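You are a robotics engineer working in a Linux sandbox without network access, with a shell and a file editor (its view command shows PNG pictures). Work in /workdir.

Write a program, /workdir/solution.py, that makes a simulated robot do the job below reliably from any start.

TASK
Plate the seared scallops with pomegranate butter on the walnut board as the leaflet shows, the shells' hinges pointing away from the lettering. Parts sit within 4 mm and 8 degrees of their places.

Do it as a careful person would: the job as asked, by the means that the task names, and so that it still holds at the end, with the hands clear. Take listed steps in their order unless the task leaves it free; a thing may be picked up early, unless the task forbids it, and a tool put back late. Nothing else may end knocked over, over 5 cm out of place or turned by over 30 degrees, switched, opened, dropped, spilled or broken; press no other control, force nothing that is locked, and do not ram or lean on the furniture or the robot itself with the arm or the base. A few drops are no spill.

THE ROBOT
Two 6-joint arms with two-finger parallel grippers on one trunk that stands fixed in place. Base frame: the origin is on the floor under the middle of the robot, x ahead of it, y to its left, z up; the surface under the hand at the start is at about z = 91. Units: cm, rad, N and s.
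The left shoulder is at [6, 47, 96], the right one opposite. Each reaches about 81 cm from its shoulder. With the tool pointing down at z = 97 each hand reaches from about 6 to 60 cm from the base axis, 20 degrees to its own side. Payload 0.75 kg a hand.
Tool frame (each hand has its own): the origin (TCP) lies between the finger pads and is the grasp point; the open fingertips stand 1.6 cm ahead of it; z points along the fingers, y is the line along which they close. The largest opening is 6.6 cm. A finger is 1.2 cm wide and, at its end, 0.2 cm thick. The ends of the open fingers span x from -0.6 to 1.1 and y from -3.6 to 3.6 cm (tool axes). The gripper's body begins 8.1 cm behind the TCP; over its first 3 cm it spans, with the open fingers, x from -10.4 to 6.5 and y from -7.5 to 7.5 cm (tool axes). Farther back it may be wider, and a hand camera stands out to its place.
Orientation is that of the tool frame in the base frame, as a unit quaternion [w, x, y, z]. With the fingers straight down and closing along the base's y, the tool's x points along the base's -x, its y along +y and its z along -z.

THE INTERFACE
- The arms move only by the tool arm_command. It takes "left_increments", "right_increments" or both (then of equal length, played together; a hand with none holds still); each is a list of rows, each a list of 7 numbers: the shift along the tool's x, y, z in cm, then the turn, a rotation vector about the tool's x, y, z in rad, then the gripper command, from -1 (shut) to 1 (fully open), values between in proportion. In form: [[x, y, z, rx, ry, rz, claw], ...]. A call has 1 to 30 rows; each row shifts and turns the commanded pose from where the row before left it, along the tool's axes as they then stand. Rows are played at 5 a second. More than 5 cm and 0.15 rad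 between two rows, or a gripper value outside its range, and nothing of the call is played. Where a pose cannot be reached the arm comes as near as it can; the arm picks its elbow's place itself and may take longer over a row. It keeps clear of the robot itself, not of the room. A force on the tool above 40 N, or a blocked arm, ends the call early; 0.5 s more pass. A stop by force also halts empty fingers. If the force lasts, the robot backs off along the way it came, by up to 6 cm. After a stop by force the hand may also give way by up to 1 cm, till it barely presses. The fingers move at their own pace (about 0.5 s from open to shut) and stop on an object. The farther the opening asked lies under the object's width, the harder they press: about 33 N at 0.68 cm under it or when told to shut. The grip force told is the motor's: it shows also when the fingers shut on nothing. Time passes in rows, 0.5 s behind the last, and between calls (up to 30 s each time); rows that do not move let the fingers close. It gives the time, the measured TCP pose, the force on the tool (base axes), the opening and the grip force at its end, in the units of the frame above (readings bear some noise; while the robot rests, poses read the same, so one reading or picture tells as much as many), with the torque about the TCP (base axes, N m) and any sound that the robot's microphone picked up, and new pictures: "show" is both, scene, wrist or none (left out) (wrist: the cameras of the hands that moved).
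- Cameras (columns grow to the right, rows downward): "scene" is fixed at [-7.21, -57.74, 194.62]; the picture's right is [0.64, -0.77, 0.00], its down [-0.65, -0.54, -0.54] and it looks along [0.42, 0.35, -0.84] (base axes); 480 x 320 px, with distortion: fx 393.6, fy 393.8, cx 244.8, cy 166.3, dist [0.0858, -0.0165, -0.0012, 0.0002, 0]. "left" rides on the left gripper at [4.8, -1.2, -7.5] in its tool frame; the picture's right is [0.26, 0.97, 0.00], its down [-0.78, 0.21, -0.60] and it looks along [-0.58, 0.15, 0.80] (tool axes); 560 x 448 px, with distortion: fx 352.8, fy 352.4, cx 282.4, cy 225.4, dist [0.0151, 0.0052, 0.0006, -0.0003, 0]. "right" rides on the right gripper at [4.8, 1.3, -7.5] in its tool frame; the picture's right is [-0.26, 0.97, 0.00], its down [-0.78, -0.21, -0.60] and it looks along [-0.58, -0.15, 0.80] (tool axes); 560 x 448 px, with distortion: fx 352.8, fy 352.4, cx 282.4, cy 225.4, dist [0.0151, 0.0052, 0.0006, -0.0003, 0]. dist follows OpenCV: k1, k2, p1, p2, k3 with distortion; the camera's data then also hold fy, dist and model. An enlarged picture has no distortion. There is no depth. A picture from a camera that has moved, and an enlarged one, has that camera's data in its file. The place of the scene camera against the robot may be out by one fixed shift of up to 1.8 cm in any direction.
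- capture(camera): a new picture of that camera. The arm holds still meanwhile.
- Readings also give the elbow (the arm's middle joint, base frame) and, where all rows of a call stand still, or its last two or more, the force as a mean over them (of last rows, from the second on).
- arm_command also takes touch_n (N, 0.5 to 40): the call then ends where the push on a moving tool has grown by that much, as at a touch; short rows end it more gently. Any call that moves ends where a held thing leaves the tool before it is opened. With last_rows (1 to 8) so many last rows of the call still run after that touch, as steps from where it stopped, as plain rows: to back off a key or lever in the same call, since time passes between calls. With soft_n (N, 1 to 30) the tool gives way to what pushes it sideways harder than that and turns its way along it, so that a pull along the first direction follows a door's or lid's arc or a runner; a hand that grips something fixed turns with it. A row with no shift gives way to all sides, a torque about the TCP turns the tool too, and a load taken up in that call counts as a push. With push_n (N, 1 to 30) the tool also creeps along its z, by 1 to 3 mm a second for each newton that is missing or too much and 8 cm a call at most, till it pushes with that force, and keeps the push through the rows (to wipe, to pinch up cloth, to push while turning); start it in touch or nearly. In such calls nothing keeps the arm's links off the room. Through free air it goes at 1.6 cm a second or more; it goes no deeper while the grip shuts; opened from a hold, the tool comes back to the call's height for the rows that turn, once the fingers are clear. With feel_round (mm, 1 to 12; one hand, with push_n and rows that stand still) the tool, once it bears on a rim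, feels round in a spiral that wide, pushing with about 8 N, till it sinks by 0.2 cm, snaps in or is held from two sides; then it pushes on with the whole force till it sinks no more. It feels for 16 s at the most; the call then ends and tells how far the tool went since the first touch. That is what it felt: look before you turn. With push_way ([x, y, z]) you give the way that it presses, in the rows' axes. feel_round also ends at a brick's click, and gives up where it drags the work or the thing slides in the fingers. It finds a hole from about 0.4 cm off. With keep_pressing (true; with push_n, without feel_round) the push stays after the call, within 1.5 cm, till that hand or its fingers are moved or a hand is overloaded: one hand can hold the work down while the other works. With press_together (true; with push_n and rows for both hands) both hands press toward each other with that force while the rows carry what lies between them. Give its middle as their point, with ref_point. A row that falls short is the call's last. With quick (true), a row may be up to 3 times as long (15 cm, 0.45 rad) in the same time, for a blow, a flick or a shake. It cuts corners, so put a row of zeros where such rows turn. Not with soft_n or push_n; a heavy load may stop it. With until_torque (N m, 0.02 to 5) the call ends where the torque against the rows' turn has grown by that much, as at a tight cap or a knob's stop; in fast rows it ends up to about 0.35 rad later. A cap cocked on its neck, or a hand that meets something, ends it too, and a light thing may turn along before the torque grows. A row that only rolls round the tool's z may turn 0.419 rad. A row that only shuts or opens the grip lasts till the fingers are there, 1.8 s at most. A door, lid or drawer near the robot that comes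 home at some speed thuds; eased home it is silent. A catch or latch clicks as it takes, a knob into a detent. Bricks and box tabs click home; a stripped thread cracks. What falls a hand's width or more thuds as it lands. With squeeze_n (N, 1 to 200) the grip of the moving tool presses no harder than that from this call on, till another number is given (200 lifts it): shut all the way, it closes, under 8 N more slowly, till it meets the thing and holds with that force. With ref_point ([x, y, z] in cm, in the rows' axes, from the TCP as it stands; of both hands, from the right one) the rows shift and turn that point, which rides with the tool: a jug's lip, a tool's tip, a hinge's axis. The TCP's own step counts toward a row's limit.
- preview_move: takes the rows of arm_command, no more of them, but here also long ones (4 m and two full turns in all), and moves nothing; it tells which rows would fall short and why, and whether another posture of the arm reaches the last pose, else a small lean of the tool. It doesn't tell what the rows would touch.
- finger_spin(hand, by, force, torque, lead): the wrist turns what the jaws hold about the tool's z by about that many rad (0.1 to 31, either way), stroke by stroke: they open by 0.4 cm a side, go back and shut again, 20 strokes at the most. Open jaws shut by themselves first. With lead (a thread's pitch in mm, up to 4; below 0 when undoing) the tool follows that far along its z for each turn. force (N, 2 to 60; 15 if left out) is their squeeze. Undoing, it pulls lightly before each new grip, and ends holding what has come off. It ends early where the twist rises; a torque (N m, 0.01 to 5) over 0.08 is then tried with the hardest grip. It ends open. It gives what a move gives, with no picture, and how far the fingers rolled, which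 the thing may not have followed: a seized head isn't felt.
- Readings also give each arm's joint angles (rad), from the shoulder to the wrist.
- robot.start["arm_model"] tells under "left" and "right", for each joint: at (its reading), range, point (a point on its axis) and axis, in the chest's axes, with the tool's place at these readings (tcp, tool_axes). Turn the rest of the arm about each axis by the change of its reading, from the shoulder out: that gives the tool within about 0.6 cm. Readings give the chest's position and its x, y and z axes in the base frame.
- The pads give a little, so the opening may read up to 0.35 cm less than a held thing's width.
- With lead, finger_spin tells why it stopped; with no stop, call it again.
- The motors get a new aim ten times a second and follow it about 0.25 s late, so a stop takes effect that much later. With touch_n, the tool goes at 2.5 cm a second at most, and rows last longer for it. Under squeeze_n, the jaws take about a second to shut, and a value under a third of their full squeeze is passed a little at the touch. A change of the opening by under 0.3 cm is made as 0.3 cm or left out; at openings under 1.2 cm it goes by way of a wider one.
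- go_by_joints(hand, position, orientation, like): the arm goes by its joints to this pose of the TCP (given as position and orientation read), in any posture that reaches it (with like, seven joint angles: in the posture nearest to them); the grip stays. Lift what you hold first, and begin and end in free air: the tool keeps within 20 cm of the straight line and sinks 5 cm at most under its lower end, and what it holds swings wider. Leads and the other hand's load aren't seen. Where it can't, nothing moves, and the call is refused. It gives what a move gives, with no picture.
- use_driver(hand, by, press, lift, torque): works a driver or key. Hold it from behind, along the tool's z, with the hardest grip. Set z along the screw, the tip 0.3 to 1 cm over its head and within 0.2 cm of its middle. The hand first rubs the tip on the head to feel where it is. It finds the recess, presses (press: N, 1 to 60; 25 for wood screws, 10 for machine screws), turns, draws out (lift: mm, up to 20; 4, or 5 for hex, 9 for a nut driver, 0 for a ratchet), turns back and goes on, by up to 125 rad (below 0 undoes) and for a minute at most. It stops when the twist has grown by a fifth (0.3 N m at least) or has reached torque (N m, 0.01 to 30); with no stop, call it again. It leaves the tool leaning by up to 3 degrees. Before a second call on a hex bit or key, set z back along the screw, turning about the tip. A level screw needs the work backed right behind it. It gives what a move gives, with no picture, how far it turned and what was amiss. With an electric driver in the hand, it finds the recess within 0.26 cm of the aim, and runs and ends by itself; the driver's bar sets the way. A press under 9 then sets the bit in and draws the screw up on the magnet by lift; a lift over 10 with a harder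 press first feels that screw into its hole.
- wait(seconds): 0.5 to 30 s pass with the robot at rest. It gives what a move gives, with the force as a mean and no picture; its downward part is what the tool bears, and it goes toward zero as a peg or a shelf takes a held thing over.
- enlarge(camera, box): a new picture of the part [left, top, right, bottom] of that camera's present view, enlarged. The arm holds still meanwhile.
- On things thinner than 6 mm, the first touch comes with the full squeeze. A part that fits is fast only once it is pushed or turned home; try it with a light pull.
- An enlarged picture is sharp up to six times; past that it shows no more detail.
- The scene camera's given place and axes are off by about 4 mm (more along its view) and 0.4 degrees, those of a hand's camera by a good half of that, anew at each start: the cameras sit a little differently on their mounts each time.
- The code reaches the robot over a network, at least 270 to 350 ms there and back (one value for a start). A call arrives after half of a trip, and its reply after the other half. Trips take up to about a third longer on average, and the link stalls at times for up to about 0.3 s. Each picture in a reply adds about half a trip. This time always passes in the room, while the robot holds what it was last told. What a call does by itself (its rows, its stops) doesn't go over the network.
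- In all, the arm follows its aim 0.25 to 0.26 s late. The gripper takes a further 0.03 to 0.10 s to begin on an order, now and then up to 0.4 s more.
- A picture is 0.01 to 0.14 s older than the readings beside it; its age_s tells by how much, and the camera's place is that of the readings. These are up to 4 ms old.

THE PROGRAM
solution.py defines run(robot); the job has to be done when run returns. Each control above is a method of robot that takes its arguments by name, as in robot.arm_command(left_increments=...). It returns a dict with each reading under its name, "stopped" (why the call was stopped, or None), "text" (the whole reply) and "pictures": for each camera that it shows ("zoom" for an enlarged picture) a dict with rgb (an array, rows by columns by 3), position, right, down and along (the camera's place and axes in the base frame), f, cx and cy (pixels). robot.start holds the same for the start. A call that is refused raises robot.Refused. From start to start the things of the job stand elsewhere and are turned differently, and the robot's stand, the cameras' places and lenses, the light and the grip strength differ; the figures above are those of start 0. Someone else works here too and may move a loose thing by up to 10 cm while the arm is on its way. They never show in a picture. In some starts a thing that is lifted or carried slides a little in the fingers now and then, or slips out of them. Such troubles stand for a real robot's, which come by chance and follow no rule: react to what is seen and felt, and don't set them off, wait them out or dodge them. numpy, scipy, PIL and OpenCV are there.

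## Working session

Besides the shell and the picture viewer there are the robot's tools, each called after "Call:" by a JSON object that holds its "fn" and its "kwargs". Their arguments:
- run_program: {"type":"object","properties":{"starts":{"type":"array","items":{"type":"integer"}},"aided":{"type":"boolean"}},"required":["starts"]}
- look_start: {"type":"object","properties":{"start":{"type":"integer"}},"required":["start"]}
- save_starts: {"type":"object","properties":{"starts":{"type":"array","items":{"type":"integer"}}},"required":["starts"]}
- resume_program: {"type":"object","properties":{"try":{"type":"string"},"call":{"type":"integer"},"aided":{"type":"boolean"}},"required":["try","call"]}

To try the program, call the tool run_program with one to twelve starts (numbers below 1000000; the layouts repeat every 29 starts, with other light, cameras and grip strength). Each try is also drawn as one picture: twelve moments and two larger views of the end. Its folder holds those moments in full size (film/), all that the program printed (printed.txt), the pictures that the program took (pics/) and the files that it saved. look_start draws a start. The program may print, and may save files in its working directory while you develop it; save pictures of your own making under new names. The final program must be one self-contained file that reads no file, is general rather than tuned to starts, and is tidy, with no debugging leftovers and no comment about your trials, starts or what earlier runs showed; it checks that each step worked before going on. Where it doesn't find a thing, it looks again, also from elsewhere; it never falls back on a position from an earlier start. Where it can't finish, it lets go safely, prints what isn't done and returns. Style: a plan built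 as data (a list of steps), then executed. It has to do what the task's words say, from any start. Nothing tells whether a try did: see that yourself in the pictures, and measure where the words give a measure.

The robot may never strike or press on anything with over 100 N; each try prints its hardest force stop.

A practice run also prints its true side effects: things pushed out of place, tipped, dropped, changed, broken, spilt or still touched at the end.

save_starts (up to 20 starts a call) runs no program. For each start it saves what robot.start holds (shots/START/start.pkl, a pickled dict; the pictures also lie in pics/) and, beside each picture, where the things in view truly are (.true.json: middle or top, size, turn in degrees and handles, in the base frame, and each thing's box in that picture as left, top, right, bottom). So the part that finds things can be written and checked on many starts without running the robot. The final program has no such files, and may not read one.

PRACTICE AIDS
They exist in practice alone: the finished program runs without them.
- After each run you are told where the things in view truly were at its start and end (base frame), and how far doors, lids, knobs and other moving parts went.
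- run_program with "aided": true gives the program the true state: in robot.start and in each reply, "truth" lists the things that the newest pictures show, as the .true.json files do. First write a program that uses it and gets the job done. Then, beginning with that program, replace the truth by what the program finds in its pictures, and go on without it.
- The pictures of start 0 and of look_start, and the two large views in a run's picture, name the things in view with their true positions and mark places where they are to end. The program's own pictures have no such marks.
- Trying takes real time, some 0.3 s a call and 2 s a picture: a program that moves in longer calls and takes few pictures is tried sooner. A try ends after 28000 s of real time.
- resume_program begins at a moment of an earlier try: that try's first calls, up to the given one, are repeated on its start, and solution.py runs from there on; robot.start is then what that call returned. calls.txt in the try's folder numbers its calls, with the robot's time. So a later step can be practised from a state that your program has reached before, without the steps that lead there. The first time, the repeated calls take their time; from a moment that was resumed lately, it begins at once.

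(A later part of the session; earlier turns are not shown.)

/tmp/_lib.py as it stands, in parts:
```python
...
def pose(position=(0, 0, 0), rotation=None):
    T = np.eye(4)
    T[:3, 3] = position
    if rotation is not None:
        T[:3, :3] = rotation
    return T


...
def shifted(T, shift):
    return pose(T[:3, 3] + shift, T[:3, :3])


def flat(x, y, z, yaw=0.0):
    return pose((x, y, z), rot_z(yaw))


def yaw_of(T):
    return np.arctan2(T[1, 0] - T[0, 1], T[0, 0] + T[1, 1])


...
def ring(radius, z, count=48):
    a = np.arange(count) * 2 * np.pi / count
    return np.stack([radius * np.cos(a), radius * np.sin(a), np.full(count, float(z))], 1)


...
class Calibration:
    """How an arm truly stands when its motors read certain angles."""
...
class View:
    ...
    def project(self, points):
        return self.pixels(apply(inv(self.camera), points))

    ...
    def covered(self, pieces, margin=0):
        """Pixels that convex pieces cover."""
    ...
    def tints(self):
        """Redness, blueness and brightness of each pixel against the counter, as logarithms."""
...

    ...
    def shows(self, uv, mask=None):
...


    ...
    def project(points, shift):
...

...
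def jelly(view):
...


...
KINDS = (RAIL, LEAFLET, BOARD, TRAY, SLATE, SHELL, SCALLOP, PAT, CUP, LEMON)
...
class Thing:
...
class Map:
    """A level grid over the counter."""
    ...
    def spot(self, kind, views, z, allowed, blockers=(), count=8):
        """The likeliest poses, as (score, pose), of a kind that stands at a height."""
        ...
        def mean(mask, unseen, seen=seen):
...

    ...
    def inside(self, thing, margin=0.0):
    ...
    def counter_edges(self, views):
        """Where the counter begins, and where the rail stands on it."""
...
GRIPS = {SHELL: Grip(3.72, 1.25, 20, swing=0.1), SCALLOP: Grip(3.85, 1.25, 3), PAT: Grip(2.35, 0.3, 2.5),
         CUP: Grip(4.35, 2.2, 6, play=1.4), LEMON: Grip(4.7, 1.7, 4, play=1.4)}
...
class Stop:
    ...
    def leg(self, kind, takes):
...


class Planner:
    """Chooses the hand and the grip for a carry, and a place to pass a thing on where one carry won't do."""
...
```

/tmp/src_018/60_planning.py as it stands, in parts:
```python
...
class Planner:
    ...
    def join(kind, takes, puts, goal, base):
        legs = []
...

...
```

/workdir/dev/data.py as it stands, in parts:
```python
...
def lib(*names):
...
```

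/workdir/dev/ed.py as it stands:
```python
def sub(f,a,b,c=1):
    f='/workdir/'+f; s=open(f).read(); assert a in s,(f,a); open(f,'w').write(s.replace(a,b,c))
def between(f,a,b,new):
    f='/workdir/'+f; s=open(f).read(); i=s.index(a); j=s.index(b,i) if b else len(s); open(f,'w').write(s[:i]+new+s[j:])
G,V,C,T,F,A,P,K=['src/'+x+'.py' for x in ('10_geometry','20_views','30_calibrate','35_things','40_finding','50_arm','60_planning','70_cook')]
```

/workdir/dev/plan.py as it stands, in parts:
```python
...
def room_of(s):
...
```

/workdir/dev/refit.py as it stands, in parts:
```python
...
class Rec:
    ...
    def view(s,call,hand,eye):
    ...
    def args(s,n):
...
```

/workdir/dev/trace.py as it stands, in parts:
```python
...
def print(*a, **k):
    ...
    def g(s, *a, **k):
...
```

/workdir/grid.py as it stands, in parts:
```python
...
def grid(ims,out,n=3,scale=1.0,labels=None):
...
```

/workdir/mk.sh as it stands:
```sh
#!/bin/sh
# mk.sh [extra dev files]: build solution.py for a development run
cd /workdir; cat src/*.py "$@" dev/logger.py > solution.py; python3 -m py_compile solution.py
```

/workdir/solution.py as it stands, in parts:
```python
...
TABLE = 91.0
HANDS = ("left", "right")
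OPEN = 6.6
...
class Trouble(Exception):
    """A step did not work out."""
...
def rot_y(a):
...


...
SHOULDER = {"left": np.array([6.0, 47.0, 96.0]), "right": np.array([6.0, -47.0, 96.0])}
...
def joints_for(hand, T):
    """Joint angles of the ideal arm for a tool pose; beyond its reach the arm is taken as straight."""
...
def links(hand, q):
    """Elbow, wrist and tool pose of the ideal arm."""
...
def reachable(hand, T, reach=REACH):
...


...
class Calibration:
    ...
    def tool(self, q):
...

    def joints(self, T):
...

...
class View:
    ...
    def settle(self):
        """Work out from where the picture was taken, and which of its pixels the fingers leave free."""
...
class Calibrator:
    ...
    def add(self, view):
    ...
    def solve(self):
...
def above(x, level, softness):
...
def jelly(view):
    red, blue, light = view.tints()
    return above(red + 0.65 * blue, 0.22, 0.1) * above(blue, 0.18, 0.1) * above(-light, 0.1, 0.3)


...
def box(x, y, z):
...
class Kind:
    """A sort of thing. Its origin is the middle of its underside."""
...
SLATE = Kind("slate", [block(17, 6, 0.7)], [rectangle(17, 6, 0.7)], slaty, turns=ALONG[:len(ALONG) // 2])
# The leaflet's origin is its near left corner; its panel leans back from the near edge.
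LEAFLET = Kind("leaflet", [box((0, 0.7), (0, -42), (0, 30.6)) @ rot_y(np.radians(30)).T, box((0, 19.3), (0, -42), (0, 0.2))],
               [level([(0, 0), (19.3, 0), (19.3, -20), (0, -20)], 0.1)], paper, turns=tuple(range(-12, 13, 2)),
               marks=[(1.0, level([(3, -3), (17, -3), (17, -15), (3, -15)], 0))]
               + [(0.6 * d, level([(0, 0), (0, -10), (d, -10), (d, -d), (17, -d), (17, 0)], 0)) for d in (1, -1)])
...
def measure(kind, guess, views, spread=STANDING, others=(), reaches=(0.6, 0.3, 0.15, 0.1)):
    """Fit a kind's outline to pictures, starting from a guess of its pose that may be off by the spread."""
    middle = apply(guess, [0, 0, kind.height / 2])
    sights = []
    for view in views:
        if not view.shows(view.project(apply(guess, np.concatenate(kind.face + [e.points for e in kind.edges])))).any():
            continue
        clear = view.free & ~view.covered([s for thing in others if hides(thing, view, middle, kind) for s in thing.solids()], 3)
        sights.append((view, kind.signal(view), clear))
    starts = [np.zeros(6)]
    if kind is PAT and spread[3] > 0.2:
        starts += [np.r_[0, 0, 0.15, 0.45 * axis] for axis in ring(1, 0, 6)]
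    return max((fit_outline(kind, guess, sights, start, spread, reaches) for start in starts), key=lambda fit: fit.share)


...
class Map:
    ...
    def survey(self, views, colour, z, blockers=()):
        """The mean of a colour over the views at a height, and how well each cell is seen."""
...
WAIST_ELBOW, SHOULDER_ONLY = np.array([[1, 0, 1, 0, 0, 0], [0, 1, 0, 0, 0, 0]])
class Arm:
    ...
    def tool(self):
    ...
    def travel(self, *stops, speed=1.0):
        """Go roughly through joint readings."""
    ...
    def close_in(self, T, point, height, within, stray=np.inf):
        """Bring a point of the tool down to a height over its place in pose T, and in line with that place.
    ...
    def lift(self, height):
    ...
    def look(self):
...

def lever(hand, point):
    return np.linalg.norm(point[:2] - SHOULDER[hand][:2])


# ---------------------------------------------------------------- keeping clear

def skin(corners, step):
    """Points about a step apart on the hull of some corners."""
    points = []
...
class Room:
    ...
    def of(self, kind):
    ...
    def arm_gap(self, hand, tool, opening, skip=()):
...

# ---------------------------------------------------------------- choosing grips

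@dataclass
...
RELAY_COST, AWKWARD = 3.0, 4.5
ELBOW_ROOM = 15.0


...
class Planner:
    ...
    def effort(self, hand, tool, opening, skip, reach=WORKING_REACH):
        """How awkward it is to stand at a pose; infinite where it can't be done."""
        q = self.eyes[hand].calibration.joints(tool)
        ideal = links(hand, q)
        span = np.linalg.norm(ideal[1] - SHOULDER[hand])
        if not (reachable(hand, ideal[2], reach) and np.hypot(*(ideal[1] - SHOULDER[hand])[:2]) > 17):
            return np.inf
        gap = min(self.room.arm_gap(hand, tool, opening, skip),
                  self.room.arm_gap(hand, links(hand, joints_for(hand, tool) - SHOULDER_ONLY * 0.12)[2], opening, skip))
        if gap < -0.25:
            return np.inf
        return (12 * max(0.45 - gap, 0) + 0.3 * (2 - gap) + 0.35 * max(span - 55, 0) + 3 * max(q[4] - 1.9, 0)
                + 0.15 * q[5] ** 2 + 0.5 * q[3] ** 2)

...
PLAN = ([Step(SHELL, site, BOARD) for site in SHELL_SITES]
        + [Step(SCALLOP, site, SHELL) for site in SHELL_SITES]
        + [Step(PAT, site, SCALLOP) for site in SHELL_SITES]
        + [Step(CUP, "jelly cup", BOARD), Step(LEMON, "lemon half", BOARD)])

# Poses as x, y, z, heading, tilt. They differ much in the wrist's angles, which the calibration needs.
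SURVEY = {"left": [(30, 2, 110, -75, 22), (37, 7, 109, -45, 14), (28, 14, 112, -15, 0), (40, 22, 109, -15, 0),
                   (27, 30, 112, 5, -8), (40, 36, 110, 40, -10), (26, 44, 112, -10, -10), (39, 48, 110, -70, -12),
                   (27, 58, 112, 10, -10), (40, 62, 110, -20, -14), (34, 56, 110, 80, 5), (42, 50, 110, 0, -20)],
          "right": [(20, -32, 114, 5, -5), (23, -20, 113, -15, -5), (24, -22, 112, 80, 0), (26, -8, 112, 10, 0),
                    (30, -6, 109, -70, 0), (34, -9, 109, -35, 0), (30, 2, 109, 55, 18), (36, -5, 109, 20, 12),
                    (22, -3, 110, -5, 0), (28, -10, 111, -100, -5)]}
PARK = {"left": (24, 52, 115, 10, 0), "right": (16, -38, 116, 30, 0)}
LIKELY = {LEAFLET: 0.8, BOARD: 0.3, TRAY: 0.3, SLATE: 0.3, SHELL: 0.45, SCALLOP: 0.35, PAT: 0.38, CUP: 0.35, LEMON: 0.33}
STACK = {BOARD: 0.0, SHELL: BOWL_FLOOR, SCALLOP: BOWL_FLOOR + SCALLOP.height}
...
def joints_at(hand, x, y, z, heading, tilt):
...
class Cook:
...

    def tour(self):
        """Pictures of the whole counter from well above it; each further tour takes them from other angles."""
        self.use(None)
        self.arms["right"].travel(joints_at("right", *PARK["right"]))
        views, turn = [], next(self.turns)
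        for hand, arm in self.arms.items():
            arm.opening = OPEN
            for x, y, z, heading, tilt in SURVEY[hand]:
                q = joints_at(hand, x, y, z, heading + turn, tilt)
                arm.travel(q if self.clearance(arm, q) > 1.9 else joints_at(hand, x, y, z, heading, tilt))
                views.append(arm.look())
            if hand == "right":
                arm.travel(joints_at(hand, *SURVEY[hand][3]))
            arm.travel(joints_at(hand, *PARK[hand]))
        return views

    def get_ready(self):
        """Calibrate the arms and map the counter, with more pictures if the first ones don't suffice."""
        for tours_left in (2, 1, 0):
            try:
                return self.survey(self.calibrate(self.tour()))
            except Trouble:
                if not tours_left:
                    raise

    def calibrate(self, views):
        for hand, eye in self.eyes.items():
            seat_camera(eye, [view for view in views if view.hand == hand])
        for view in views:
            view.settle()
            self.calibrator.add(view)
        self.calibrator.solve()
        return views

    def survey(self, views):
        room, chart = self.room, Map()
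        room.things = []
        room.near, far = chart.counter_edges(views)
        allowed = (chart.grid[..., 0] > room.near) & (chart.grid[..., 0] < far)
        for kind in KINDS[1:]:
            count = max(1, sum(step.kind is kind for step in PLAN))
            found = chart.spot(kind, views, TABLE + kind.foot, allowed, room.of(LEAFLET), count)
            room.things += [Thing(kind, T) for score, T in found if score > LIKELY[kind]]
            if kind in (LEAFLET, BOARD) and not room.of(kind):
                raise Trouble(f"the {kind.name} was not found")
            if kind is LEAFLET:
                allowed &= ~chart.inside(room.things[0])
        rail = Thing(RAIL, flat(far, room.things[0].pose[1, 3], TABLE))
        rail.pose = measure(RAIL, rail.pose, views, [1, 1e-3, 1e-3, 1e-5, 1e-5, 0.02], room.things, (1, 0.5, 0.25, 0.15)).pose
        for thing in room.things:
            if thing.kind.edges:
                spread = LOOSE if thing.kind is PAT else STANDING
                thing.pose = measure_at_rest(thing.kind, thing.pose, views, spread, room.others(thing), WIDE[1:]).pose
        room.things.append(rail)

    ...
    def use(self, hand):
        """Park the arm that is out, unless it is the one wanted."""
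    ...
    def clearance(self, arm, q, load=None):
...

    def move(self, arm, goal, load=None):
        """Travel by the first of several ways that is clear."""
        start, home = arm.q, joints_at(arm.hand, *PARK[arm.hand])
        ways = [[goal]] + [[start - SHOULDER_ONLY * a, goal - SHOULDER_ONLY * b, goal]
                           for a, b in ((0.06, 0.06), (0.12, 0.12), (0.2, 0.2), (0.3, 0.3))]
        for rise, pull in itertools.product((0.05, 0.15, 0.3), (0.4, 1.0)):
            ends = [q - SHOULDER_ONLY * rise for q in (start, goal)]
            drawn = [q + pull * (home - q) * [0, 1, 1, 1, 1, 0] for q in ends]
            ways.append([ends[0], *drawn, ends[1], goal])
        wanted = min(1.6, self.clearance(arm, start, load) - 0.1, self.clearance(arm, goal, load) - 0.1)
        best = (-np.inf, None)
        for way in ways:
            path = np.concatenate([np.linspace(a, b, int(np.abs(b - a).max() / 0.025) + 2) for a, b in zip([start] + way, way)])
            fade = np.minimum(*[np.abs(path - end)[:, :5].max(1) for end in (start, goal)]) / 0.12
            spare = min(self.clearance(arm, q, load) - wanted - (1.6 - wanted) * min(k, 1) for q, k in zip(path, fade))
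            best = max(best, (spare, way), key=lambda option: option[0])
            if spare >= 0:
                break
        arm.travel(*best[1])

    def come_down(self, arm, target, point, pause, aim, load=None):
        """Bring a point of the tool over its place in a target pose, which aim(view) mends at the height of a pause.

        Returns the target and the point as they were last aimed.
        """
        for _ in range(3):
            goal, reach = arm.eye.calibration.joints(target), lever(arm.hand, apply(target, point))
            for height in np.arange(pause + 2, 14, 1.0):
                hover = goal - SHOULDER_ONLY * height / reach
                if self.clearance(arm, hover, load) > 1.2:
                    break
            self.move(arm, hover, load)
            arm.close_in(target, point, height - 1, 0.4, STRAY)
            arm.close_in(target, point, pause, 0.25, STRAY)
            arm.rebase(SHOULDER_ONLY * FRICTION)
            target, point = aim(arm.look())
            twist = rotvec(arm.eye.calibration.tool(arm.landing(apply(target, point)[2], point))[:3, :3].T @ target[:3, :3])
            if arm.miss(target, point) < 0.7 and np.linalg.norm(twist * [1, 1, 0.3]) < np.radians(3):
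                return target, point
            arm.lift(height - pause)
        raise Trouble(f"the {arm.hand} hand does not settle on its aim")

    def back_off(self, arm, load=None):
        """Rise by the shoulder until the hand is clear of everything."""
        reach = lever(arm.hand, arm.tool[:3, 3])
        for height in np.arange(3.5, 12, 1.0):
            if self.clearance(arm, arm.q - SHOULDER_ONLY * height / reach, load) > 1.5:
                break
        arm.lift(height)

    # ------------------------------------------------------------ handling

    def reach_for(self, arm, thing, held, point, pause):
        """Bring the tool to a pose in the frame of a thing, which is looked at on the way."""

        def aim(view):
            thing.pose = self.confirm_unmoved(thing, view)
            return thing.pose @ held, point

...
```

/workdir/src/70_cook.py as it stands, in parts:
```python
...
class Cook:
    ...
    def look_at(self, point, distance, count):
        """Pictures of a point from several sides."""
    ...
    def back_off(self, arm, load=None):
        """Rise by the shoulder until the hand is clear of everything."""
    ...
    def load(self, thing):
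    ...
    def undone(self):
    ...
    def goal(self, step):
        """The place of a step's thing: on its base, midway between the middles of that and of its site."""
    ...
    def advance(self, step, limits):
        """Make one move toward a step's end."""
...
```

```bash
cd /workdir && cat > dev/resurvey.py <<'E'
import sys; sys.path.insert(0,'/workdir/dev')
from refit import *
S=lib('10_','20_','30_','35_','40_','50_','60_')
for run in sys.argv[1:]:
    r=Rec(S,run); views=r.args(1)[2]; chart=S.Map(); near,far=chart.counter_edges(views); allowed=(chart.grid[...,0]>near)&(chart.grid[...,0]<far); bl=[]; out=run[-7:]+' '
    for kind in S.KINDS[1:]:
        n={'shell':3,'scallop':3,'butter pat':3}.get(kind.name,1)
        f=chart.spot(kind,views,91+kind.foot,allowed,bl,n+1); out+=kind.name[:4]+' '+' '.join('%.2f'%s for s,T in f[:n])+'|'+' '.join('%.2f'%s for s,T in f[n:])+'  '
        if kind is S.LEAFLET: bl=[S.Thing(kind,f[0][1])]; allowed&=~chart.inside(bl[0]); out+='(%.1f %.1f %.0f) '%(*f[0][1][:2,3],np.degrees(S.yaw_of(f[0][1])))
    print(out)
E
python3 dev/resurvey.py runs/020_start* runs/019_start*; sed -n '/^\[51\] carry/,/^\[200\]/p' runs/020_start32/printed.txt | grep -v 'inspect\|feel_for' | cut -c1-190 | head -70
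```

```text
start32 leaf 1.36|1.12  (36.0 -29.4 0) boar 1.20|0.89  tray 0.70|0.44  slat 0.76|0.41  shel 0.82 0.81 0.77|0.20  scal 0.68 0.68 0.65|0.16  butt 0.75 0.69 0.66|  jell 0.61|  lemo 0.55|0.24  
start36 leaf 1.29|1.14  (26.8 -23.4 0) boar 1.33|1.03  tray 0.72|0.41  slat 0.75|0.45  shel 0.82 0.80 0.72|0.29  scal 0.66 0.66 0.66|0.22  butt 0.77 0.70 0.68|  jell 0.25|  lemo 0.69|0.21  
start40 leaf 1.61|1.28  (25.8 -33.2 -4) boar 1.20|0.94  tray 0.73|0.47  slat 0.75|0.40  shel 0.81 0.80 0.79|0.25  scal 0.68 0.67 0.65|0.13  butt 0.77 0.70 0.66|  jell 0.60|  lemo 0.65|0.20  
start49 leaf 1.39|1.16  (26.4 -19.0 -2) boar 1.33|0.98  tray 0.72|0.46  slat 0.79|0.45  shel 0.80 0.74 0.69|0.28  scal 0.70 0.68 0.67|0.48  butt 0.75 0.71 0.68|  jell 0.44|  lemo 0.62|0.16  
_start0 leaf 1.27|1.12  (34.2 -28.6 0) boar 1.18|0.92  tray 0.66|0.43  slat 0.77|0.47  shel 0.82 0.82 0.81|0.17  scal 0.66 0.66 0.64|0.25  butt 0.78 0.69 0.47|  jell 0.62|  lemo 0.59|0.30  
start18 leaf 1.28|1.08  (30.2 -27.8 0) boar 1.37|1.05  tray 0.70|0.46  slat 0.75|0.39  shel 0.83 0.82 0.82|0.29  scal 0.69 0.68 0.63|0.11  butt 0.78 0.72 0.69|  jell 0.73|  lemo 0.54|0.28  
_start3 leaf 1.40|1.14  (36.2 -29.0 0) boar 1.20|0.93  tray 0.73|0.46  slat 0.76|0.42  shel 0.81 0.80 0.77|0.21  scal 0.69 0.68 0.65|0.19  butt 0.77 0.67 0.67|  jell 0.59|  lemo 0.55|0.25  
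[51] carry shell left at [31.8 35.3 94. ] span 37 h 104 t 22 -> at [53.2 20.7 95.5] span 50 h 0 t 22
[59]   sink: miss before 0.5 at height 7.7; err [ 0.5 -0.9 -1.1]
[60] fingers 0 -> 0.0 15.7
Trying again: the fingers did not close on the shell.
[62] find again shell
    fit26 size_up shell at [37.26 39.08 91.1 ] d [0.6 0.8 1. ] r [-0.6  0.4  1.3] tilt 0.7 share 0.97 n 328 like 0.98
    fit27 size_up shell at [37.28 39.09 91.  ] d [ 0.1 -0.1  0. ] r [-0.  0. -0.] tilt 0.0 share 0.97 n 329 like 0.98
    fit28 size_up shell at [37.26 39.08 91.1 ] d [ 0.6 -1.2  1. ] r [-0.6  0.4  1.3] tilt 0.7 share 0.97 n 328 like 0.98
    fit29 size_up shell at [37.28 39.09 91.  ] d [ 0.1 -0.1  0. ] r [-0.  0. -0.] tilt 0.0 share 0.96 n 329 like 0.98
[75] sized up shell [37.3 39.1 91. ] tilt 0.0 yaw 11.3
[75] carry shell left at [36.5 43.1 94. ] span 37 h 101 t 21 -> at [53.2 20.7 95.5] span 50 h 0 t 22
[84]   sink: miss before 0.3 at height 5.9; err [-1.   0.4 -0. ]
[85] fingers 0 -> 3.68 21.0
[96]   sink: miss before 0.3 at height 5.8; err [0.9 0.2 1.3]
[103] seen shell 1 shell [ 0.7  0.9 -0. ] tilt 0.0 yaw 2.3
[103] carry shell left at [37.4 50.6 94. ] span 41 h 145 t 21 -> at [53.1 12.  95.4] span 55 h 0 t 22
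[115]   sink: miss before 0.2 at height 6.2; err [ 0.1 -0.1  0.5]
[116] fingers 0 -> 3.68 21.1
[130]   sink: miss before 0.1 at height 5.1; err [ 0.3 -0.4  2.4]
[136] seen shell 2 shell [ 1.2 -0.  -0. ] tilt 0.0 yaw 2.4
[136] carry shell left at [51.  35.1 94. ] span 38 h -10 t 33 -> at [53.   3.3 95.4] span 58 h 0 t 34
[146]   sink: miss before 0.6 at height 4.5; err [-0.1 -0.5  0.3]
[147] fingers 0 -> 3.68 21.2
   [call 149] stopped in row 12 (left hand): the held thing left the tool; the commanded pose is now the measured one []
Trying again: the left arm was stopped: stopped in row 12 (left hand): the held thing left the tool; the commanded pose is now the measured one.
[151] find again shell
    fit40 size_up shell at [52.77 26.87 91.7 ] d [-0.3 -7.3  7. ] r [-23.8   1.    1.1] tilt 23.8 share 0.92 n 330 like 0.99
    fit41 size_up shell at [52.77 26.87 91.7 ] d [-0.3 -5.3  7. ] r [-23.7  -3.2 -18.6] tilt 23.8 share 0.92 n 330 like 0.99
[163] sized up shell [52.8 26.9 91.7] tilt 23.8 yaw -158.9
[163] draw out [52.8 26.9 91.7]
[172]   sink: miss before 0.9 at height 7.0; err [0.7 0.4 3.1]
    fit42 size_up shell at [47.71 28.79 91.99] d [1.1 0.2 3.1] r [ 3.9 -3.7 -7.6] tilt 19.6 share 0.33 n 331 like 0.25
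    fit43 size_up shell at [52.   28.27 91.19] d [ 0.  -1.3  1.9] r [-3.9  1.5 -0.8] tilt 4.2 share 0.97 n 282 like 0.96
[189] sized up shell [52.  28.3 91.2] tilt 4.2 yaw -150.8
[189] draw out [52.  28.3 91.2]
[198]   sink: miss before 0.4 at height 6.5; err [ 0.5  0.7 -0. ]
    fit44 size_up shell at [48.63 31.6  91.08] d [ 8.2 -2.  -1.1] r [ 4.1 -0.7  6.7] tilt 0.6 share 0.94 n 332 like 0.99
    fit45 size_up shell at [48.66 31.6  91.  ] d [0.  0.1 0. ] r [0. 0. 0.] tilt 0.0 share 0.94 n 331 like 0.99
    fit46 size_up shell at [48.64 31.6  91.07] d [0.4 0.  0.7] r [ 0.2  0.6 -2.7] tilt 0.6 share 0.94 n 332 like 0.99
    fit47 size_up shell at [48.66 31.6  91.  ] d [0.  0.1 0. ] r [0. 0. 0.] tilt 0.0 share 0.94 n 331 like 0.99
[215] sized up shell [48.7 31.6 91. ] tilt 0.0 yaw -142.7
[215] carry shell left at [51.1 28.3 94. ] span 42 h -52 t 33 -> at [53.   3.3 95.4] span 58 h 0 t 34
[223]   sink: miss before 0.6 at height 6.3; err [-0.2  0.7  0.6]
[224] fingers 0 -> 3.68 21.3
[241]   sink: miss before 0.3 at height 5.7; err [ 0.7 -0.7  0.5]
[248] seen shell 3 shell [ 1.   0.7 -0. ] tilt 0.0 yaw 0.7
[248] carry scallop left at [34.4  5.5 94.4] span 49 h -53 t 11 -> at [49.3 20.7 96.5] span 50 h -36 t 12
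[260]   sink: miss before 0.9 at height 6.2; err [-1.3  0.2 -3.1]
[261] fingers 0 -> 3.72 3.2
[269]   sink: miss before 0.3 at height 5.1; err [-0.  -0.5  1.3]
[275] seen shell 1 shell [ 1.3  0.6 -0. ] tilt 0.0 yaw 2.6
[275] seen shell 1 scallop [ 0.8  0.1 -0. ] tilt 0.0 
[275] carry scallop left at [34.  12.6 94.4] span 43 h -53 t 11 -> at [49.1 11.9 96.5] span 55 h -45 t 12
[286]   sink: miss before 0.6 at height 6.3; err [ 0.5  0.9 -1.4]
[287] fingers 0 -> 3.79 2.0
   [call 288] stopped in row 7 (left hand): the held thing left the tool; the commanded pose is now the measured one []
Trying again: the left arm was stopped: stopped in row 7 (left hand): the held thing left the tool; the commanded pose is now the measured one.
[290] find again scallop
    fit60 size_up scallop at [33.99 12.74 91.4 ] d [1.9 1.4 2. ] r [ 7.4 -1.5  0. ] tilt 7.5 share 0.78 n 153 like 0.86
    fit61 size_up scallop at [33.94 12.51 91.4 ] d [ 0.1  0.4 -0. ] r [ 0. -0. -0.] tilt 0.0 share 0.77 n 151 like 0.85
    fit62 size_up scallop at [33.99 12.71 91.39] d [-0.1  1.1  1.9] r [ 6.4 -1.5  0. ] tilt 6.6 share 0.78 n 152 like 0.86
    fit63 size_up scallop at [33.94 12.51 91.4 ] d [ 0.1  0.4 -0. ] r [ 0. -0. -0.] tilt 0.0 share 0.77 n 151 like 0.85
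[302] sized up scallop [33.9 12.5 91.4] tilt 0.0 yaw -0.0
[302] carry scallop left at [34.  12.4 94.4] span 44 h -54 t 11 -> at [49.1 11.9 96.5] span 55 h -45 t 12
[313]   sink: miss before 0.3 at height 7.3; err [-0.2  0.2 -0.7]
[314] fingers 0 -> 3.79 1.6
[324]   sink: miss before 0.5 at height 3.5; err [ 0.8 -0.2  1. ]
[331] seen shell 2 shell [ 1.4 -0.1 -0. ] tilt 0.0 yaw 2.4
[331] seen shell 2 scallop [ 0.6  1.  -0. ] tilt 0.0 
[331] carry scallop left at [33.2 20.  94.5] span 32 h -45 t 30 -> at [48.8  3.5 96.6] span 54 h -63 t 29
```

```bash
cd /workdir && cat > /tmp/c.py <<'E'
import sys; sys.path.insert(0,'/workdir/dev')
from refit import *
S=lib('10_','20_','30_','35_','40_','50_','60_')
tiles=[]
for run,p in (('runs/020_start36',(40,-11.7)),('runs/020_start49',(31,-14.7)),('runs/020_start40',(42.9,-23))):
    r=Rec(S,run); views=r.args(1)[2]; row=[]; row2=[]
    for v in views:
        uv=v.project([*p,94.1]); 
        if v.shows(uv) and 45<uv[0]<515 and 45<uv[1]<400 and len(row)<6:
            u,w=uv.round().astype(int); sl=np.s_[w-45:w+45,u-45:u+45]; row.append(v.rgb[sl][...,::-1]); row2.append(np.dstack([S.jelly(v)[sl]*255]*3).astype(np.uint8))
            face=v.covered([S.ring(1.2,94.1)+[*p,0]]); t=v.tints(); print(run[-2:],v.hand,v.eye.counter.round(),v.rgb[face].mean(0).round(),[round(float(np.median(x[face])),2) for x in (t[0]+.65*t[1],t[1],t[2])])
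    for R in (row,row2): tiles.append(np.hstack(R+[np.zeros((90,90,3),np.uint8)]*(6-len(R))))
cv2.imwrite('view/a.png',cv2.resize(np.vstack(tiles),None,fx=1.7,fy=1.7))
E
python3 /tmp/c.py
```

```text
36 left [170. 128.  85.] [216. 187. 171.] [0.09, 0.28, 0.42]
36 right [134.  98.  61.] [95. 34. 29.] [0.85, 0.29, -0.66]
36 right [134.  98.  61.] [255. 253. 238.] [-0.05, 0.39, 0.96]
36 right [134.  98.  61.] [240. 228. 207.] [-0.04, 0.36, 0.89]
36 right [134.  98.  61.] [82. 38. 32.] [0.62, 0.29, -0.68]
49 left [173. 130.  84.] [73. 33. 27.] [0.59, 0.23, -1.04]
49 right [118.  87.  57.] [66. 18. 13.] [0.98, 0.17, -1.07]
49 right [118.  87.  57.] [118.  94.  83.] [0.11, 0.28, 0.13]
49 right [118.  87.  57.] [71. 25. 20.] [0.82, 0.23, -0.86]
49 right [118.  87.  57.] [64. 17. 13.] [0.97, 0.18, -1.11]
49 right [118.  87.  57.] [63. 31. 25.] [0.63, 0.26, -0.7]
40 left [197. 145.  99.] [119.  64.  57.] [0.55, 0.27, -0.69]
40 right [160. 116.  79.] [99. 30. 28.] [0.97, 0.29, -0.89]
40 right [160. 116.  79.] [94. 34. 31.] [0.8, 0.27, -0.84]
40 right [160. 116.  79.] [91. 24. 22.] [1.09, 0.28, -1.05]
40 right [160. 116.  79.] [173. 138. 128.] [0.12, 0.29, 0.16]
40 right [160. 116.  79.] [157. 109. 101.] [0.28, 0.29, -0.07]
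```

View /workdir/view/a.png

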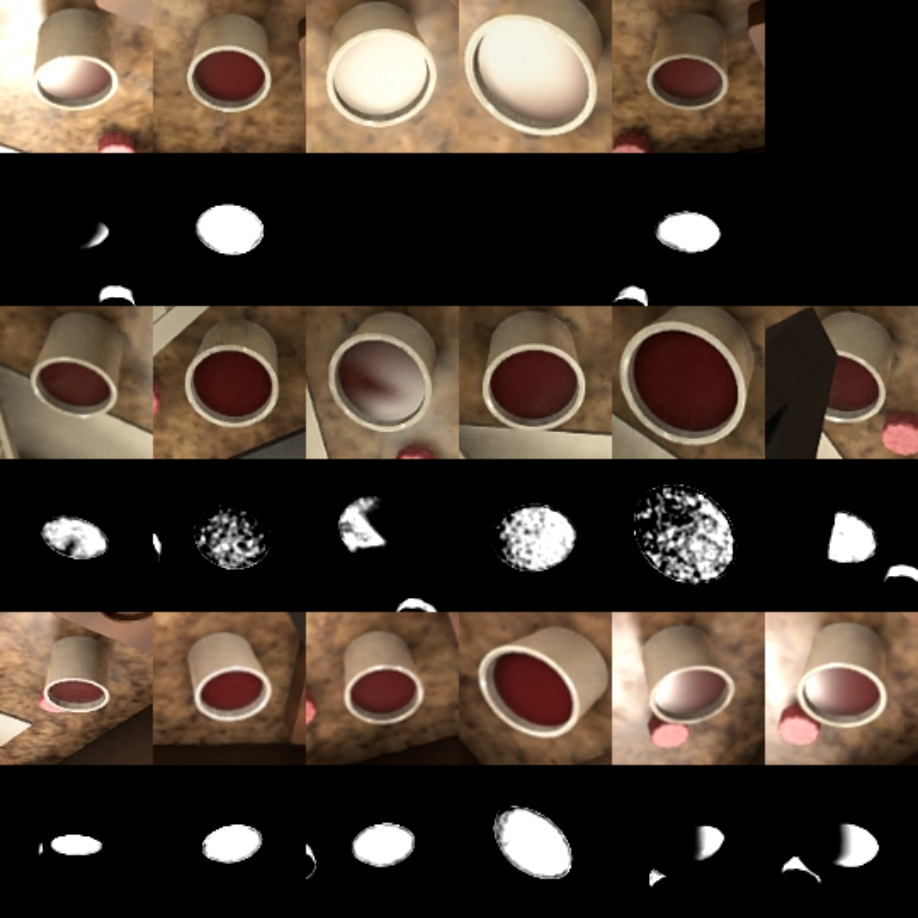

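```bash
cd /workdir/dev && python3 - <<'E'
from ed import *
sub(T,"above(red + 0.65 * blue, 0.22, 0.1) * above(blue, 0.18, 0.1) * above(-light, 0.1, 0.3)","above(red + 0.65 * blue, 0.25, 0.1) * above(blue, 0.12, 0.1) * above(-light, 0.1, 0.3)")
sub(T,'''LEAFLET = Kind("leaflet", [box((0, 0.7), (0, -42), (0, 30.6)) @ rot_y(np.radians(30)).T, box((0, 19.3), (0, -42), (0, 0.2))],''',
'''LEAFLET = Kind("leaflet", [np.r_[box((0, 0.7), (0, -42), (0, 30.6)) @ rot_y(np.radians(30)).T, box((0, 19.3), (0, -42), (0,))]],''')
sub(T,"its panel leans back from the near edge.","its panel leans back from the near edge, and no hand is to get behind it.")
sub(P,'''        gap = min(self.room.arm_gap(hand, tool, opening, skip),
                  self.room.arm_gap(hand, links(hand, joints_for(hand, tool) - SHOULDER_ONLY * 0.12)[2], opening, skip))
''','''        gap = min(self.room.arm_gap(hand, T, opening, skip) for T in (tool, calibration.tool(raised(hand, q, HOVER))))
''')
sub(P,'''        q = self.eyes[hand].calibration.joints(tool)
        ideal''','''        calibration = self.eyes[hand].calibration
        q = calibration.joints(tool)
        ideal''')
sub(P,"ELBOW_ROOM = 15.0\n","ELBOW_ROOM, HOVER = 15.0, 4.5\n")
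sub(A,'''def lever(hand, point):
    return np.linalg.norm(point[:2] - SHOULDER[hand][:2])
''','''def lever(hand, point):
    return np.linalg.norm(point[:2] - SHOULDER[hand][:2])


def raised(hand, q, height):
    """Joints at which the shoulder alone has lifted the tool by a height."""
    return q - SHOULDER_ONLY * height / lever(hand, links(hand, q)[2][:3, 3])
''')
sub(P,'''# ---------------------------------------------------------------- choosing grips
''','''LEVERS = np.array([45.0, 50.0, 35.0, 15.0, 18.0, 8.0])


def plain_ways(start, goal, home):
    """Lists of joint stops: straight, over the top, and drawn back toward a home posture."""
    yield [start, goal]
    for rise in (0.06, 0.12, 0.2, 0.3):
        yield [start, start - SHOULDER_ONLY * rise, goal - SHOULDER_ONLY * rise, goal]
    for rise, pull in itertools.product((0.05, 0.15, 0.3), (0.4, 1.0)):
        ends = [q - SHOULDER_ONLY * rise for q in (start, goal)]
        yield [start, ends[0], *(q + pull * (home - q) * [0, 1, 1, 1, 1, 0] for q in ends), ends[1], goal]


def winding_way(hand, start, goal, passable):
    """Joint stops found by two random trees that grow toward each other, or None."""
    chance, trees = np.random.default_rng(0), ([[start]], [[goal]])
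    low, high = np.minimum(start, goal) - 18 / LEVERS, np.maximum(start, goal) + 18 / LEVERS

    def nearest(tree, q):
        return tree[np.linalg.norm((np.array([branch[-1] for branch in tree]) - q) * LEVERS, axis=1).argmin()]

    for side in (0, 1) * 1000:
        aim = chance.uniform(low, high) if chance.random() < 0.4 else chance.normal((start, goal)[side], 12 / LEVERS)
        branch = nearest(trees[side], aim)
        q = branch[-1] + (aim - branch[-1]) * chance.uniform(1, 6) / np.linalg.norm((aim - branch[-1]) * LEVERS)
        if reachable(hand, links(hand, q)[2]) and passable(branch[-1], q):
            trees[side].append(branch + [q])
            other = nearest(trees[1 - side], q)
            if passable(other[-1], q):
                stops, way = (branch + [q] + other[::-1])[::1 - 2 * side], [0]
                while way[-1] < len(stops) - 1:
                    way.append(next((i for i in range(len(stops) - 1, way[-1] + 1, -1)
                                     if passable(stops[way[-1]], stops[i])), way[-1] + 1))
                return [stops[i] for i in way]
    return None


def find_way(hand, start, goal, home, clearance):
    """The roomiest way between two postures that can be found, and a speed that suits it.

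    Near its ends a way need not be clearer than these are.
    """
    ends = [(q, clearance(q) - 0.15) for q in (start, goal)]
    for wanted, growth, speed in ((1.6, 13, 1.0), (1.0, 5, 0.5), (0.5, 2, 0.3)):

        def passable(a, b):
            return all(clearance(q) > min(wanted, *(gap + growth * np.abs(q - end)[:5].max() for end, gap in ends))
                       for q in np.linspace(a, b, int(np.linalg.norm((b - a) * LEVERS) / 1.2) + 2)[1:])

        for way in plain_ways(start, goal, home):
            if all(map(passable, way, way[1:])):
                return way[1:], speed
        if way := winding_way(hand, start, goal, passable):
            return way[1:], speed / 2
    raise Trouble(f"the {hand} arm finds no clear way")


# ---------------------------------------------------------------- choosing grips
''')
between(K,"    def move(self, arm","    def come_down",'''    def move(self, arm, goal, load=None):
        home = joints_at(arm.hand, *PARK[arm.hand])
        way, speed = find_way(arm.hand, arm.q, goal, home, lambda q: self.clearance(arm, q, load))
        arm.travel(*way, speed=speed)

    def headroom(self, arm, q, least, load):
        """How high the shoulder should raise the hand: until it is clear, or would only come nearer to something."""
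        gaps = {}
        for height in np.arange(least, 13):
            gaps[height] = self.clearance(arm, raised(arm.hand, q, height), load)
            if gaps[height] > 1.4 or gaps[height] < min(max(gaps.values()) - 0.1, 0.5):
                break
        return max(gaps, key=lambda height: gaps[height] - 0.03 * height)

''')
between(K,"            goal, reach = arm.eye","            arm.close_in(target, point, height - 1",'''            goal = arm.eye.calibration.joints(target)
            height = self.headroom(arm, goal, pause + 2, load)
            self.move(arm, raised(arm.hand, goal, height), load)
''')
between(K,'''        """Rise by the shoulder until''',"    # ------------------------------------------------------------ handling",'''        arm.lift(self.headroom(arm, arm.q, 3.5, load))

''')
between(K,"    def tour(self)","    def calibrate(self",'''    def tour(self):
        """Pictures of the whole counter from well above it; each further tour takes them from other angles."""
        self.use("right")
        views, turn = [], next(self.turns)
        for hand in HANDS:
            arm = self.use(hand)
            arm.opening = OPEN
            for x, y, z, heading, tilt in SURVEY[hand]:
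                for q in (joints_at(hand, x, y, z, heading + more, tilt) for more in (turn, 0)):
                    if self.clearance(arm, q) > 1.9:
                        self.move(arm, q)
                        views.append(arm.look())
                        break
        self.move(arm, joints_at("right", *SURVEY["right"][3]))
        self.use(None)
        return views

    def get_ready(self):
        """Calibrate the arms and map the counter, with more pictures if the first ones don't suffice."""
        for tours_left in (2, 1, 0):
            try:
                self.calibrate(self.tour())
                self.survey(self.calibrator.views)
                if all(len(self.room.of(kind)) == count for kind, count in NEEDED.items()):
                    break
            except Trouble:
                if not tours_left:
                    raise

''')
sub(K,"        self.calibrator.solve()\n        return views\n","        self.calibrator.solve()\n")
sub(K,'''            count = max(1, sum(step.kind is kind for step in PLAN))
            found = chart.spot(kind, views, TABLE + kind.foot, allowed, room.of(LEAFLET), count)''','''            found = chart.spot(kind, views, TABLE + kind.foot, allowed, room.of(LEAFLET), NEEDED.get(kind, 1))''')
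sub(K,'''
# Poses as x''','''NEEDED = Counter(step.kind for step in PLAN)

# Poses as x''')
sub(K,"CUP: 0.35","CUP: 0.18")
sub(K,'''        for view in views:
            view.settle()
            self.calibrator.add(view)''','''        for view in views:
            view.settle()
            self.calibrator.add(view)''')
E
cd /workdir;  python3 dev/resurvey.py runs/020_start* runs/019_start* | sed 's/.*butt/butt/'; python3 dev/plan.py 3 7 > /tmp/p1.txt 2>&1 &  python3 dev/plan.py 11 20 > /tmp/p2.txt 2>&1; wait; cat /tmp/p1.txt /tmp/p2.txt | sed 's/.*sc:[^ ]* //'; grep -n "def tour" -A 20 runs/020_start36/solution.py | head -18
```

```text
butt 0.75 0.69 0.66|  jell 0.64|0.10  lemo 0.55|0.24  
butt 0.77 0.70 0.68|  jell 0.25|  lemo 0.69|0.21  
butt 0.77 0.70 0.66|  jell 0.62|  lemo 0.65|0.20  
butt 0.75 0.71 0.68|  jell 0.63|  lemo 0.62|0.16  
butt 0.78 0.69 0.47|  jell 0.68|  lemo 0.59|0.30  
butt 0.78 0.72 0.69|  jell 0.76|  lemo 0.54|0.28  
butt 0.77 0.67 0.67|  jell 0.63|0.11  lemo 0.55|0.25  
bu:l[54h-65t38>41h-36t38] bu:l[56h-64t22>51h-45t22] bu:r[52h122t-29>54h26t-29]@29,-10,91.0 l[53h-66t29>54h-45t29] je:r[46h8t29>54h54t29] le:r[41h-4t22>51h45t22]
bu:l[48h-70t12>45h-26t12] bu:l[56h-41t22>46h-44t22] bu:ASIDE jelly cup r[52h53t0>54h63t0] to [30. -2. 92.] r[50h-45t42>55h55t42] je:l[47h-63t29>54h-44t29] le:r[36h5t22>51h46t22]
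bu:r[46h111t-23>54h44t-23]@24,-6,91.0 l[54h-69t12>50h-45t12] bu:l[54h-74t12>55h-45t12] bu:r[38h56t22>55h54t22] je:r[44h4t12>54h36t12] le:r[30h-4t22>44h45t22]
bu:r[56h70t-29>54h90t-29]@24,-8,91.0 l[52h-72t22>40h-19t22] bu:l[51h-64t12>47h-28t12] bu:l[55h-35t-4>51h-46t12] je:l[55h-68t38>52h8t38] le:r[48h14t29>54h53t29]
1339:    def tour(self):
1340-        """Pictures of the whole counter from well above it; each further tour takes them from other angles."""
1341-        self.use(None)
1342-        self.arms["right"].travel(joints_at("right", *PARK["right"]))
1343-        views, turn = [], next(self.turns)
1344-        for hand, arm in self.arms.items():
1345-            arm.opening = OPEN
1346-            for x, y, z, heading, tilt in SURVEY[hand]:
1347-                q = joints_at(hand, x, y, z, heading + turn, tilt)
1348-                arm.travel(q if self.clearance(arm, q) > 1.9 else joints_at(hand, x, y, z, heading, tilt))
1349-                views.append(arm.look())
1350-            if hand == "right":
1351-                arm.travel(joints_at(hand, *SURVEY[hand][3]))
1352-            arm.travel(joints_at(hand, *PARK[hand]))
1353-        return views
1354-
1355-    def get_ready(self):
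1356-        """Calibrate the arms and map the counter, with more pictures if the first ones don't suffice."""
```

```bash
cd /workdir && cat > dev/plan2.py <<'E'
"""dry run of the Cook's moves on true layouts with an ideal arm: which ways are found"""
import sys,time; sys.path.insert(0,'/workdir/dev')
from plan import room_of, desc, np, types, lib
import plan
S=lib('10_','20_','30_','35_','40_','50_','60_','70_'); plan.S=S
class FakeArm:
    def __init__(s,hand):
        s.hand=hand; s.q=S.joints_at(hand,*S.PARK[hand]); s.width=s.opening=6.6
        seat=S.pose((4.8,-1.2 if hand=='left' else 1.3,-7.5)); s.eye=types.SimpleNamespace(calibration=S.Calibration(hand),seat=seat)
    def travel(s,*way,speed):
        if speed<1: OUT.append('%s:%s speed %.2f stops %d t%.0f'%(WHAT[0],s.hand[0],speed,len(way),time.time()-T0[0]))
        s.q=way[-1]
    def lift(s,h): s.q=S.raised(s.hand,s.q,h)
    def look(s): return types.SimpleNamespace(camera=S.links(s.hand,s.q)[2]@s.eye.seat)
WHAT=['']; T0=[0]
_fw=S.find_way
def fw(*a): T0[0]=time.time(); return _fw(*a)
S.find_way=fw
for s in map(int,sys.argv[1:]):
    OUT=[]; t0=time.time(); c=S.Cook.__new__(S.Cook); c.arms={h:FakeArm(h) for h in S.HANDS}; c.eyes={h:a.eye for h,a in c.arms.items()}; c.room=room_of(s); c.planner=S.Planner(c.room,c.eyes); c.out=None; c.turns=iter([0,15]); c.unsure=[]
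    def goto(arm,T,pause,load=None):
        q=arm.eye.calibration.joints(T); h=c.headroom(arm,q,pause+2,load); g=c.clearance(arm,S.raised(arm.hand,q,h),load)
        if g<1: OUT.append('%s hover %.1f gap %.1f'%(WHAT[0],h,g))
        c.move(arm,S.raised(arm.hand,q,h),load); arm.q=q
    def carry(t,leg):
        arm=c.use(leg.hand); g=S.GRIPS[t.kind]; arm.width=arm.opening=g.opening; WHAT[0]='take '+t.kind.name[:3]
        goto(arm,t.pose@leg.held,t.kind.height-g.tips+.7); c.held=leg.held; arm.width=g.width; arm.opening=0; c.room.things.remove(t); WHAT[0]='put '+t.kind.name[:3]
        c.back_off(arm,c.load(t)); goto(arm,leg.goal@leg.held,2,c.load(t)); t.pose=leg.goal; c.room.things.append(t); arm.width=arm.opening=g.opening; c.back_off(arm)
        WHAT[0]='look '+t.kind.name[:3]; n=len(c.look_at(t.pose[:3,3]+[0,0,1],8,2))
        if n<2: OUT.append('only %d views'%n)
    def draw(sh,hand,T,shift):
        arm=c.use(hand); WHAT[0]='draw'; arm.width=arm.opening=S.NARROW; goto(arm,T,2.5); arm.q=arm.eye.calibration.joints(S.shifted(T,shift)); sh.pose=S.shifted(sh.pose,shift*(1-.6/np.linalg.norm(shift))); c.back_off(arm)
    c.carry=carry; c.draw_out=draw
    for k in (S.SHELL,S.SCALLOP,S.PAT):
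        while len(c.room.of(k))<3: c.room.things.append(S.Thing(k,S.flat(c.room.near+9,c.room.of(S.BOARD)[0].pose[1,3]+36+7*len(c.room.things)%14,91,-2)))
    try:
        WHAT[0]='tour'; n=len(c.tour())
        if n<22: OUT.append('tour of %d'%n)
        for _ in range(40):
            if c.undone(): c.advance(c.undone()[0],S.AIMED_AT)
        c.use(None)
    except S.Trouble as e: OUT.append('FAIL %s %s'%(WHAT[0],e))
    print(s,'t%d'%(time.time()-t0),'; '.join(OUT),flush=True)
E
python3 dev/plan2.py 3 7 0 1 2 4 5 6 8 9 10 12 13 14 15 > /tmp/p1.txt 2>&1 &  python3 dev/plan2.py 11 20 16 17 18 19 21 22 23 24 25 26 27 28 > /tmp/p2.txt 2>&1; sleep 1; cat /tmp/p1.txt /tmp/p2.txt
```

```text
Still running in the background as job /tmp/bash_jobs.1000/ec355aa59dbf (pid 5147).
```

```bash
cat /tmp/p1.txt /tmp/p2.txt
```

```text
3 t91 take but hover 3.6 gap -0.1; take but:r speed 0.50 stops 2 t2; put but:r speed 0.50 stops 2 t0; put lem:r speed 0.50 stops 3 t0
7 t113 take jel:r speed 0.50 stops 2 t2; take but hover 3.6 gap 0.1; take but:r speed 0.50 stops 2 t1; put but:r speed 0.50 stops 4 t0; look lem:r speed 0.50 stops 3 t1
0 t43 put she:l speed 0.50 stops 3 t0; take jel hover 4.2 gap 0.8; take jel:r speed 0.50 stops 2 t1; put jel:r speed 0.50 stops 3 t0; look lem:r speed 0.50 stops 3 t0
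1 t50 take jel hover 4.2 gap 0.6; take jel:r speed 0.50 stops 2 t1; put jel:r speed 0.50 stops 3 t0
2 t58 look she:l speed 0.50 stops 2 t0; take but:r speed 0.50 stops 2 t1; take jel hover 4.2 gap 0.7; take jel:r speed 0.50 stops 2 t2; put jel:r speed 0.50 stops 4 t0; take lem:r speed 0.50 stops 2 t1; put lem:r speed 0.50 stops 2 t0; look lem:r speed 0.50 stops 2 t1; look lem:r speed 0.50 stops 3 t0
4 t44 take jel hover 4.2 gap 0.6; take jel:r speed 0.50 stops 2 t2; put jel:r speed 0.50 stops 3 t0
5 t86 take but:r speed 0.50 stops 2 t2; take jel hover 4.2 gap 0.5; take jel:r speed 0.50 stops 2 t1; put jel:r speed 0.50 stops 2 t0
6 t42 put jel:r speed 0.50 stops 2 t0
8 t44 take jel:r speed 0.50 stops 3 t2; put jel:r speed 0.50 stops 2 t0
11 t88 put she:l speed 0.50 stops 3 t1; look she:l speed 0.50 stops 2 t0; take but:r speed 0.50 stops 3 t2; put but:r speed 0.50 stops 2 t0; put jel:r speed 0.50 stops 2 t0
20 t90 tour of 21; take but:r speed 0.50 stops 2 t2; put but:r speed 0.50 stops 3 t0; take lem:r speed 0.50 stops 3 t3
16 t55 tour of 21; take jel:r speed 0.50 stops 2 t2; put jel:r speed 0.50 stops 2 t0; look lem:r speed 0.50 stops 3 t1
17 t34 put she:l speed 0.50 stops 3 t1
18 t115 look she:r speed 0.50 stops 2 t1; take but:r speed 0.50 stops 2 t1; put but:r speed 0.50 stops 3 t0; take jel hover 4.2 gap 0.7; take jel:r speed 0.50 stops 2 t1; put jel:r speed 0.50 stops 3 t0; take lem:r speed 0.50 stops 2 t1
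19 t76 take jel:r speed 0.50 stops 2 t1; put jel:r speed 0.50 stops 3 t0; take lem hover 4.0 gap 0.9; put lem:r speed 0.50 stops 2 t0
21 t57 take jel hover 4.2 gap 0.8; take jel:r speed 0.50 stops 2 t1
22 t58 look she:l speed 0.50 stops 2 t0; take lem hover 4.0 gap 0.9; take lem:r speed 0.50 stops 2 t1; put lem:r speed 0.50 stops 4 t0; look lem:r speed 0.50 stops 2 t0
```

```bash
cd /workdir; pkill -f plan2.py; tail -n +10 /tmp/p1.txt; tail -n +9 /tmp/p2.txt
cat > chk.py <<'E'
"""chk.py < text: offsets at the end, from the 'truly, at the start/end' lines of a run"""
import re,sys,numpy as np
R={'shell':[(-14.31,.58),(-5.59,.58),(3.13,.58)],'cup':[(10.63,2.21)],'lemon':[(15.62,-2.19)]}; R['scallop']=R['pat']=R['shell']
for line in sys.stdin:
    it=[(n.strip(),np.array([float(x),float(y),float(z)]),float(a)) for n,x,y,z,a in re.findall(r'([a-z ]+) middle \[([-\d.]+), ([-\d.]+), ([-\d.]+)\], turned ([-\d.]+)',line)]
    if not it: continue
    b=[t for t in it if 'board' in t[0]][0]; best=None
    for da in np.arange(-.5,.51,.1):
        a=np.radians(b[2]+da); M=np.array([[np.cos(a),np.sin(a)],[-np.sin(a),np.cos(a)]]); out=[]
        for n,p,yaw in it:
            k=[k for k in R if k in n.split()]
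            if not k: continue
            k=k[0]; uv=M@(p-b[1])[:2]; t=(yaw-b[2]+180)%360-180
            if k=='shell': uv=uv-.29*np.array([-np.sin(np.radians(t)),np.cos(np.radians(t))])
            out.append((k,min(np.linalg.norm(uv-r) for r in R[k])*10,t if k=='shell' else None,p[2]))
        sc=sum(o[1]**2 for o in out)
        if best is None or sc<best[0]: best=sc,out
    print(len(best[1]),' '.join('%s %.1f%s'%(k[:3],d,'' if t is None else '/%d°'%t) for k,d,t,z in best[1]))
E
sed -i 's/^    print(.=== END.)/XX/' dev/trace.py; ./mk.sh dev/trace.py
```

```text
(no output)
```

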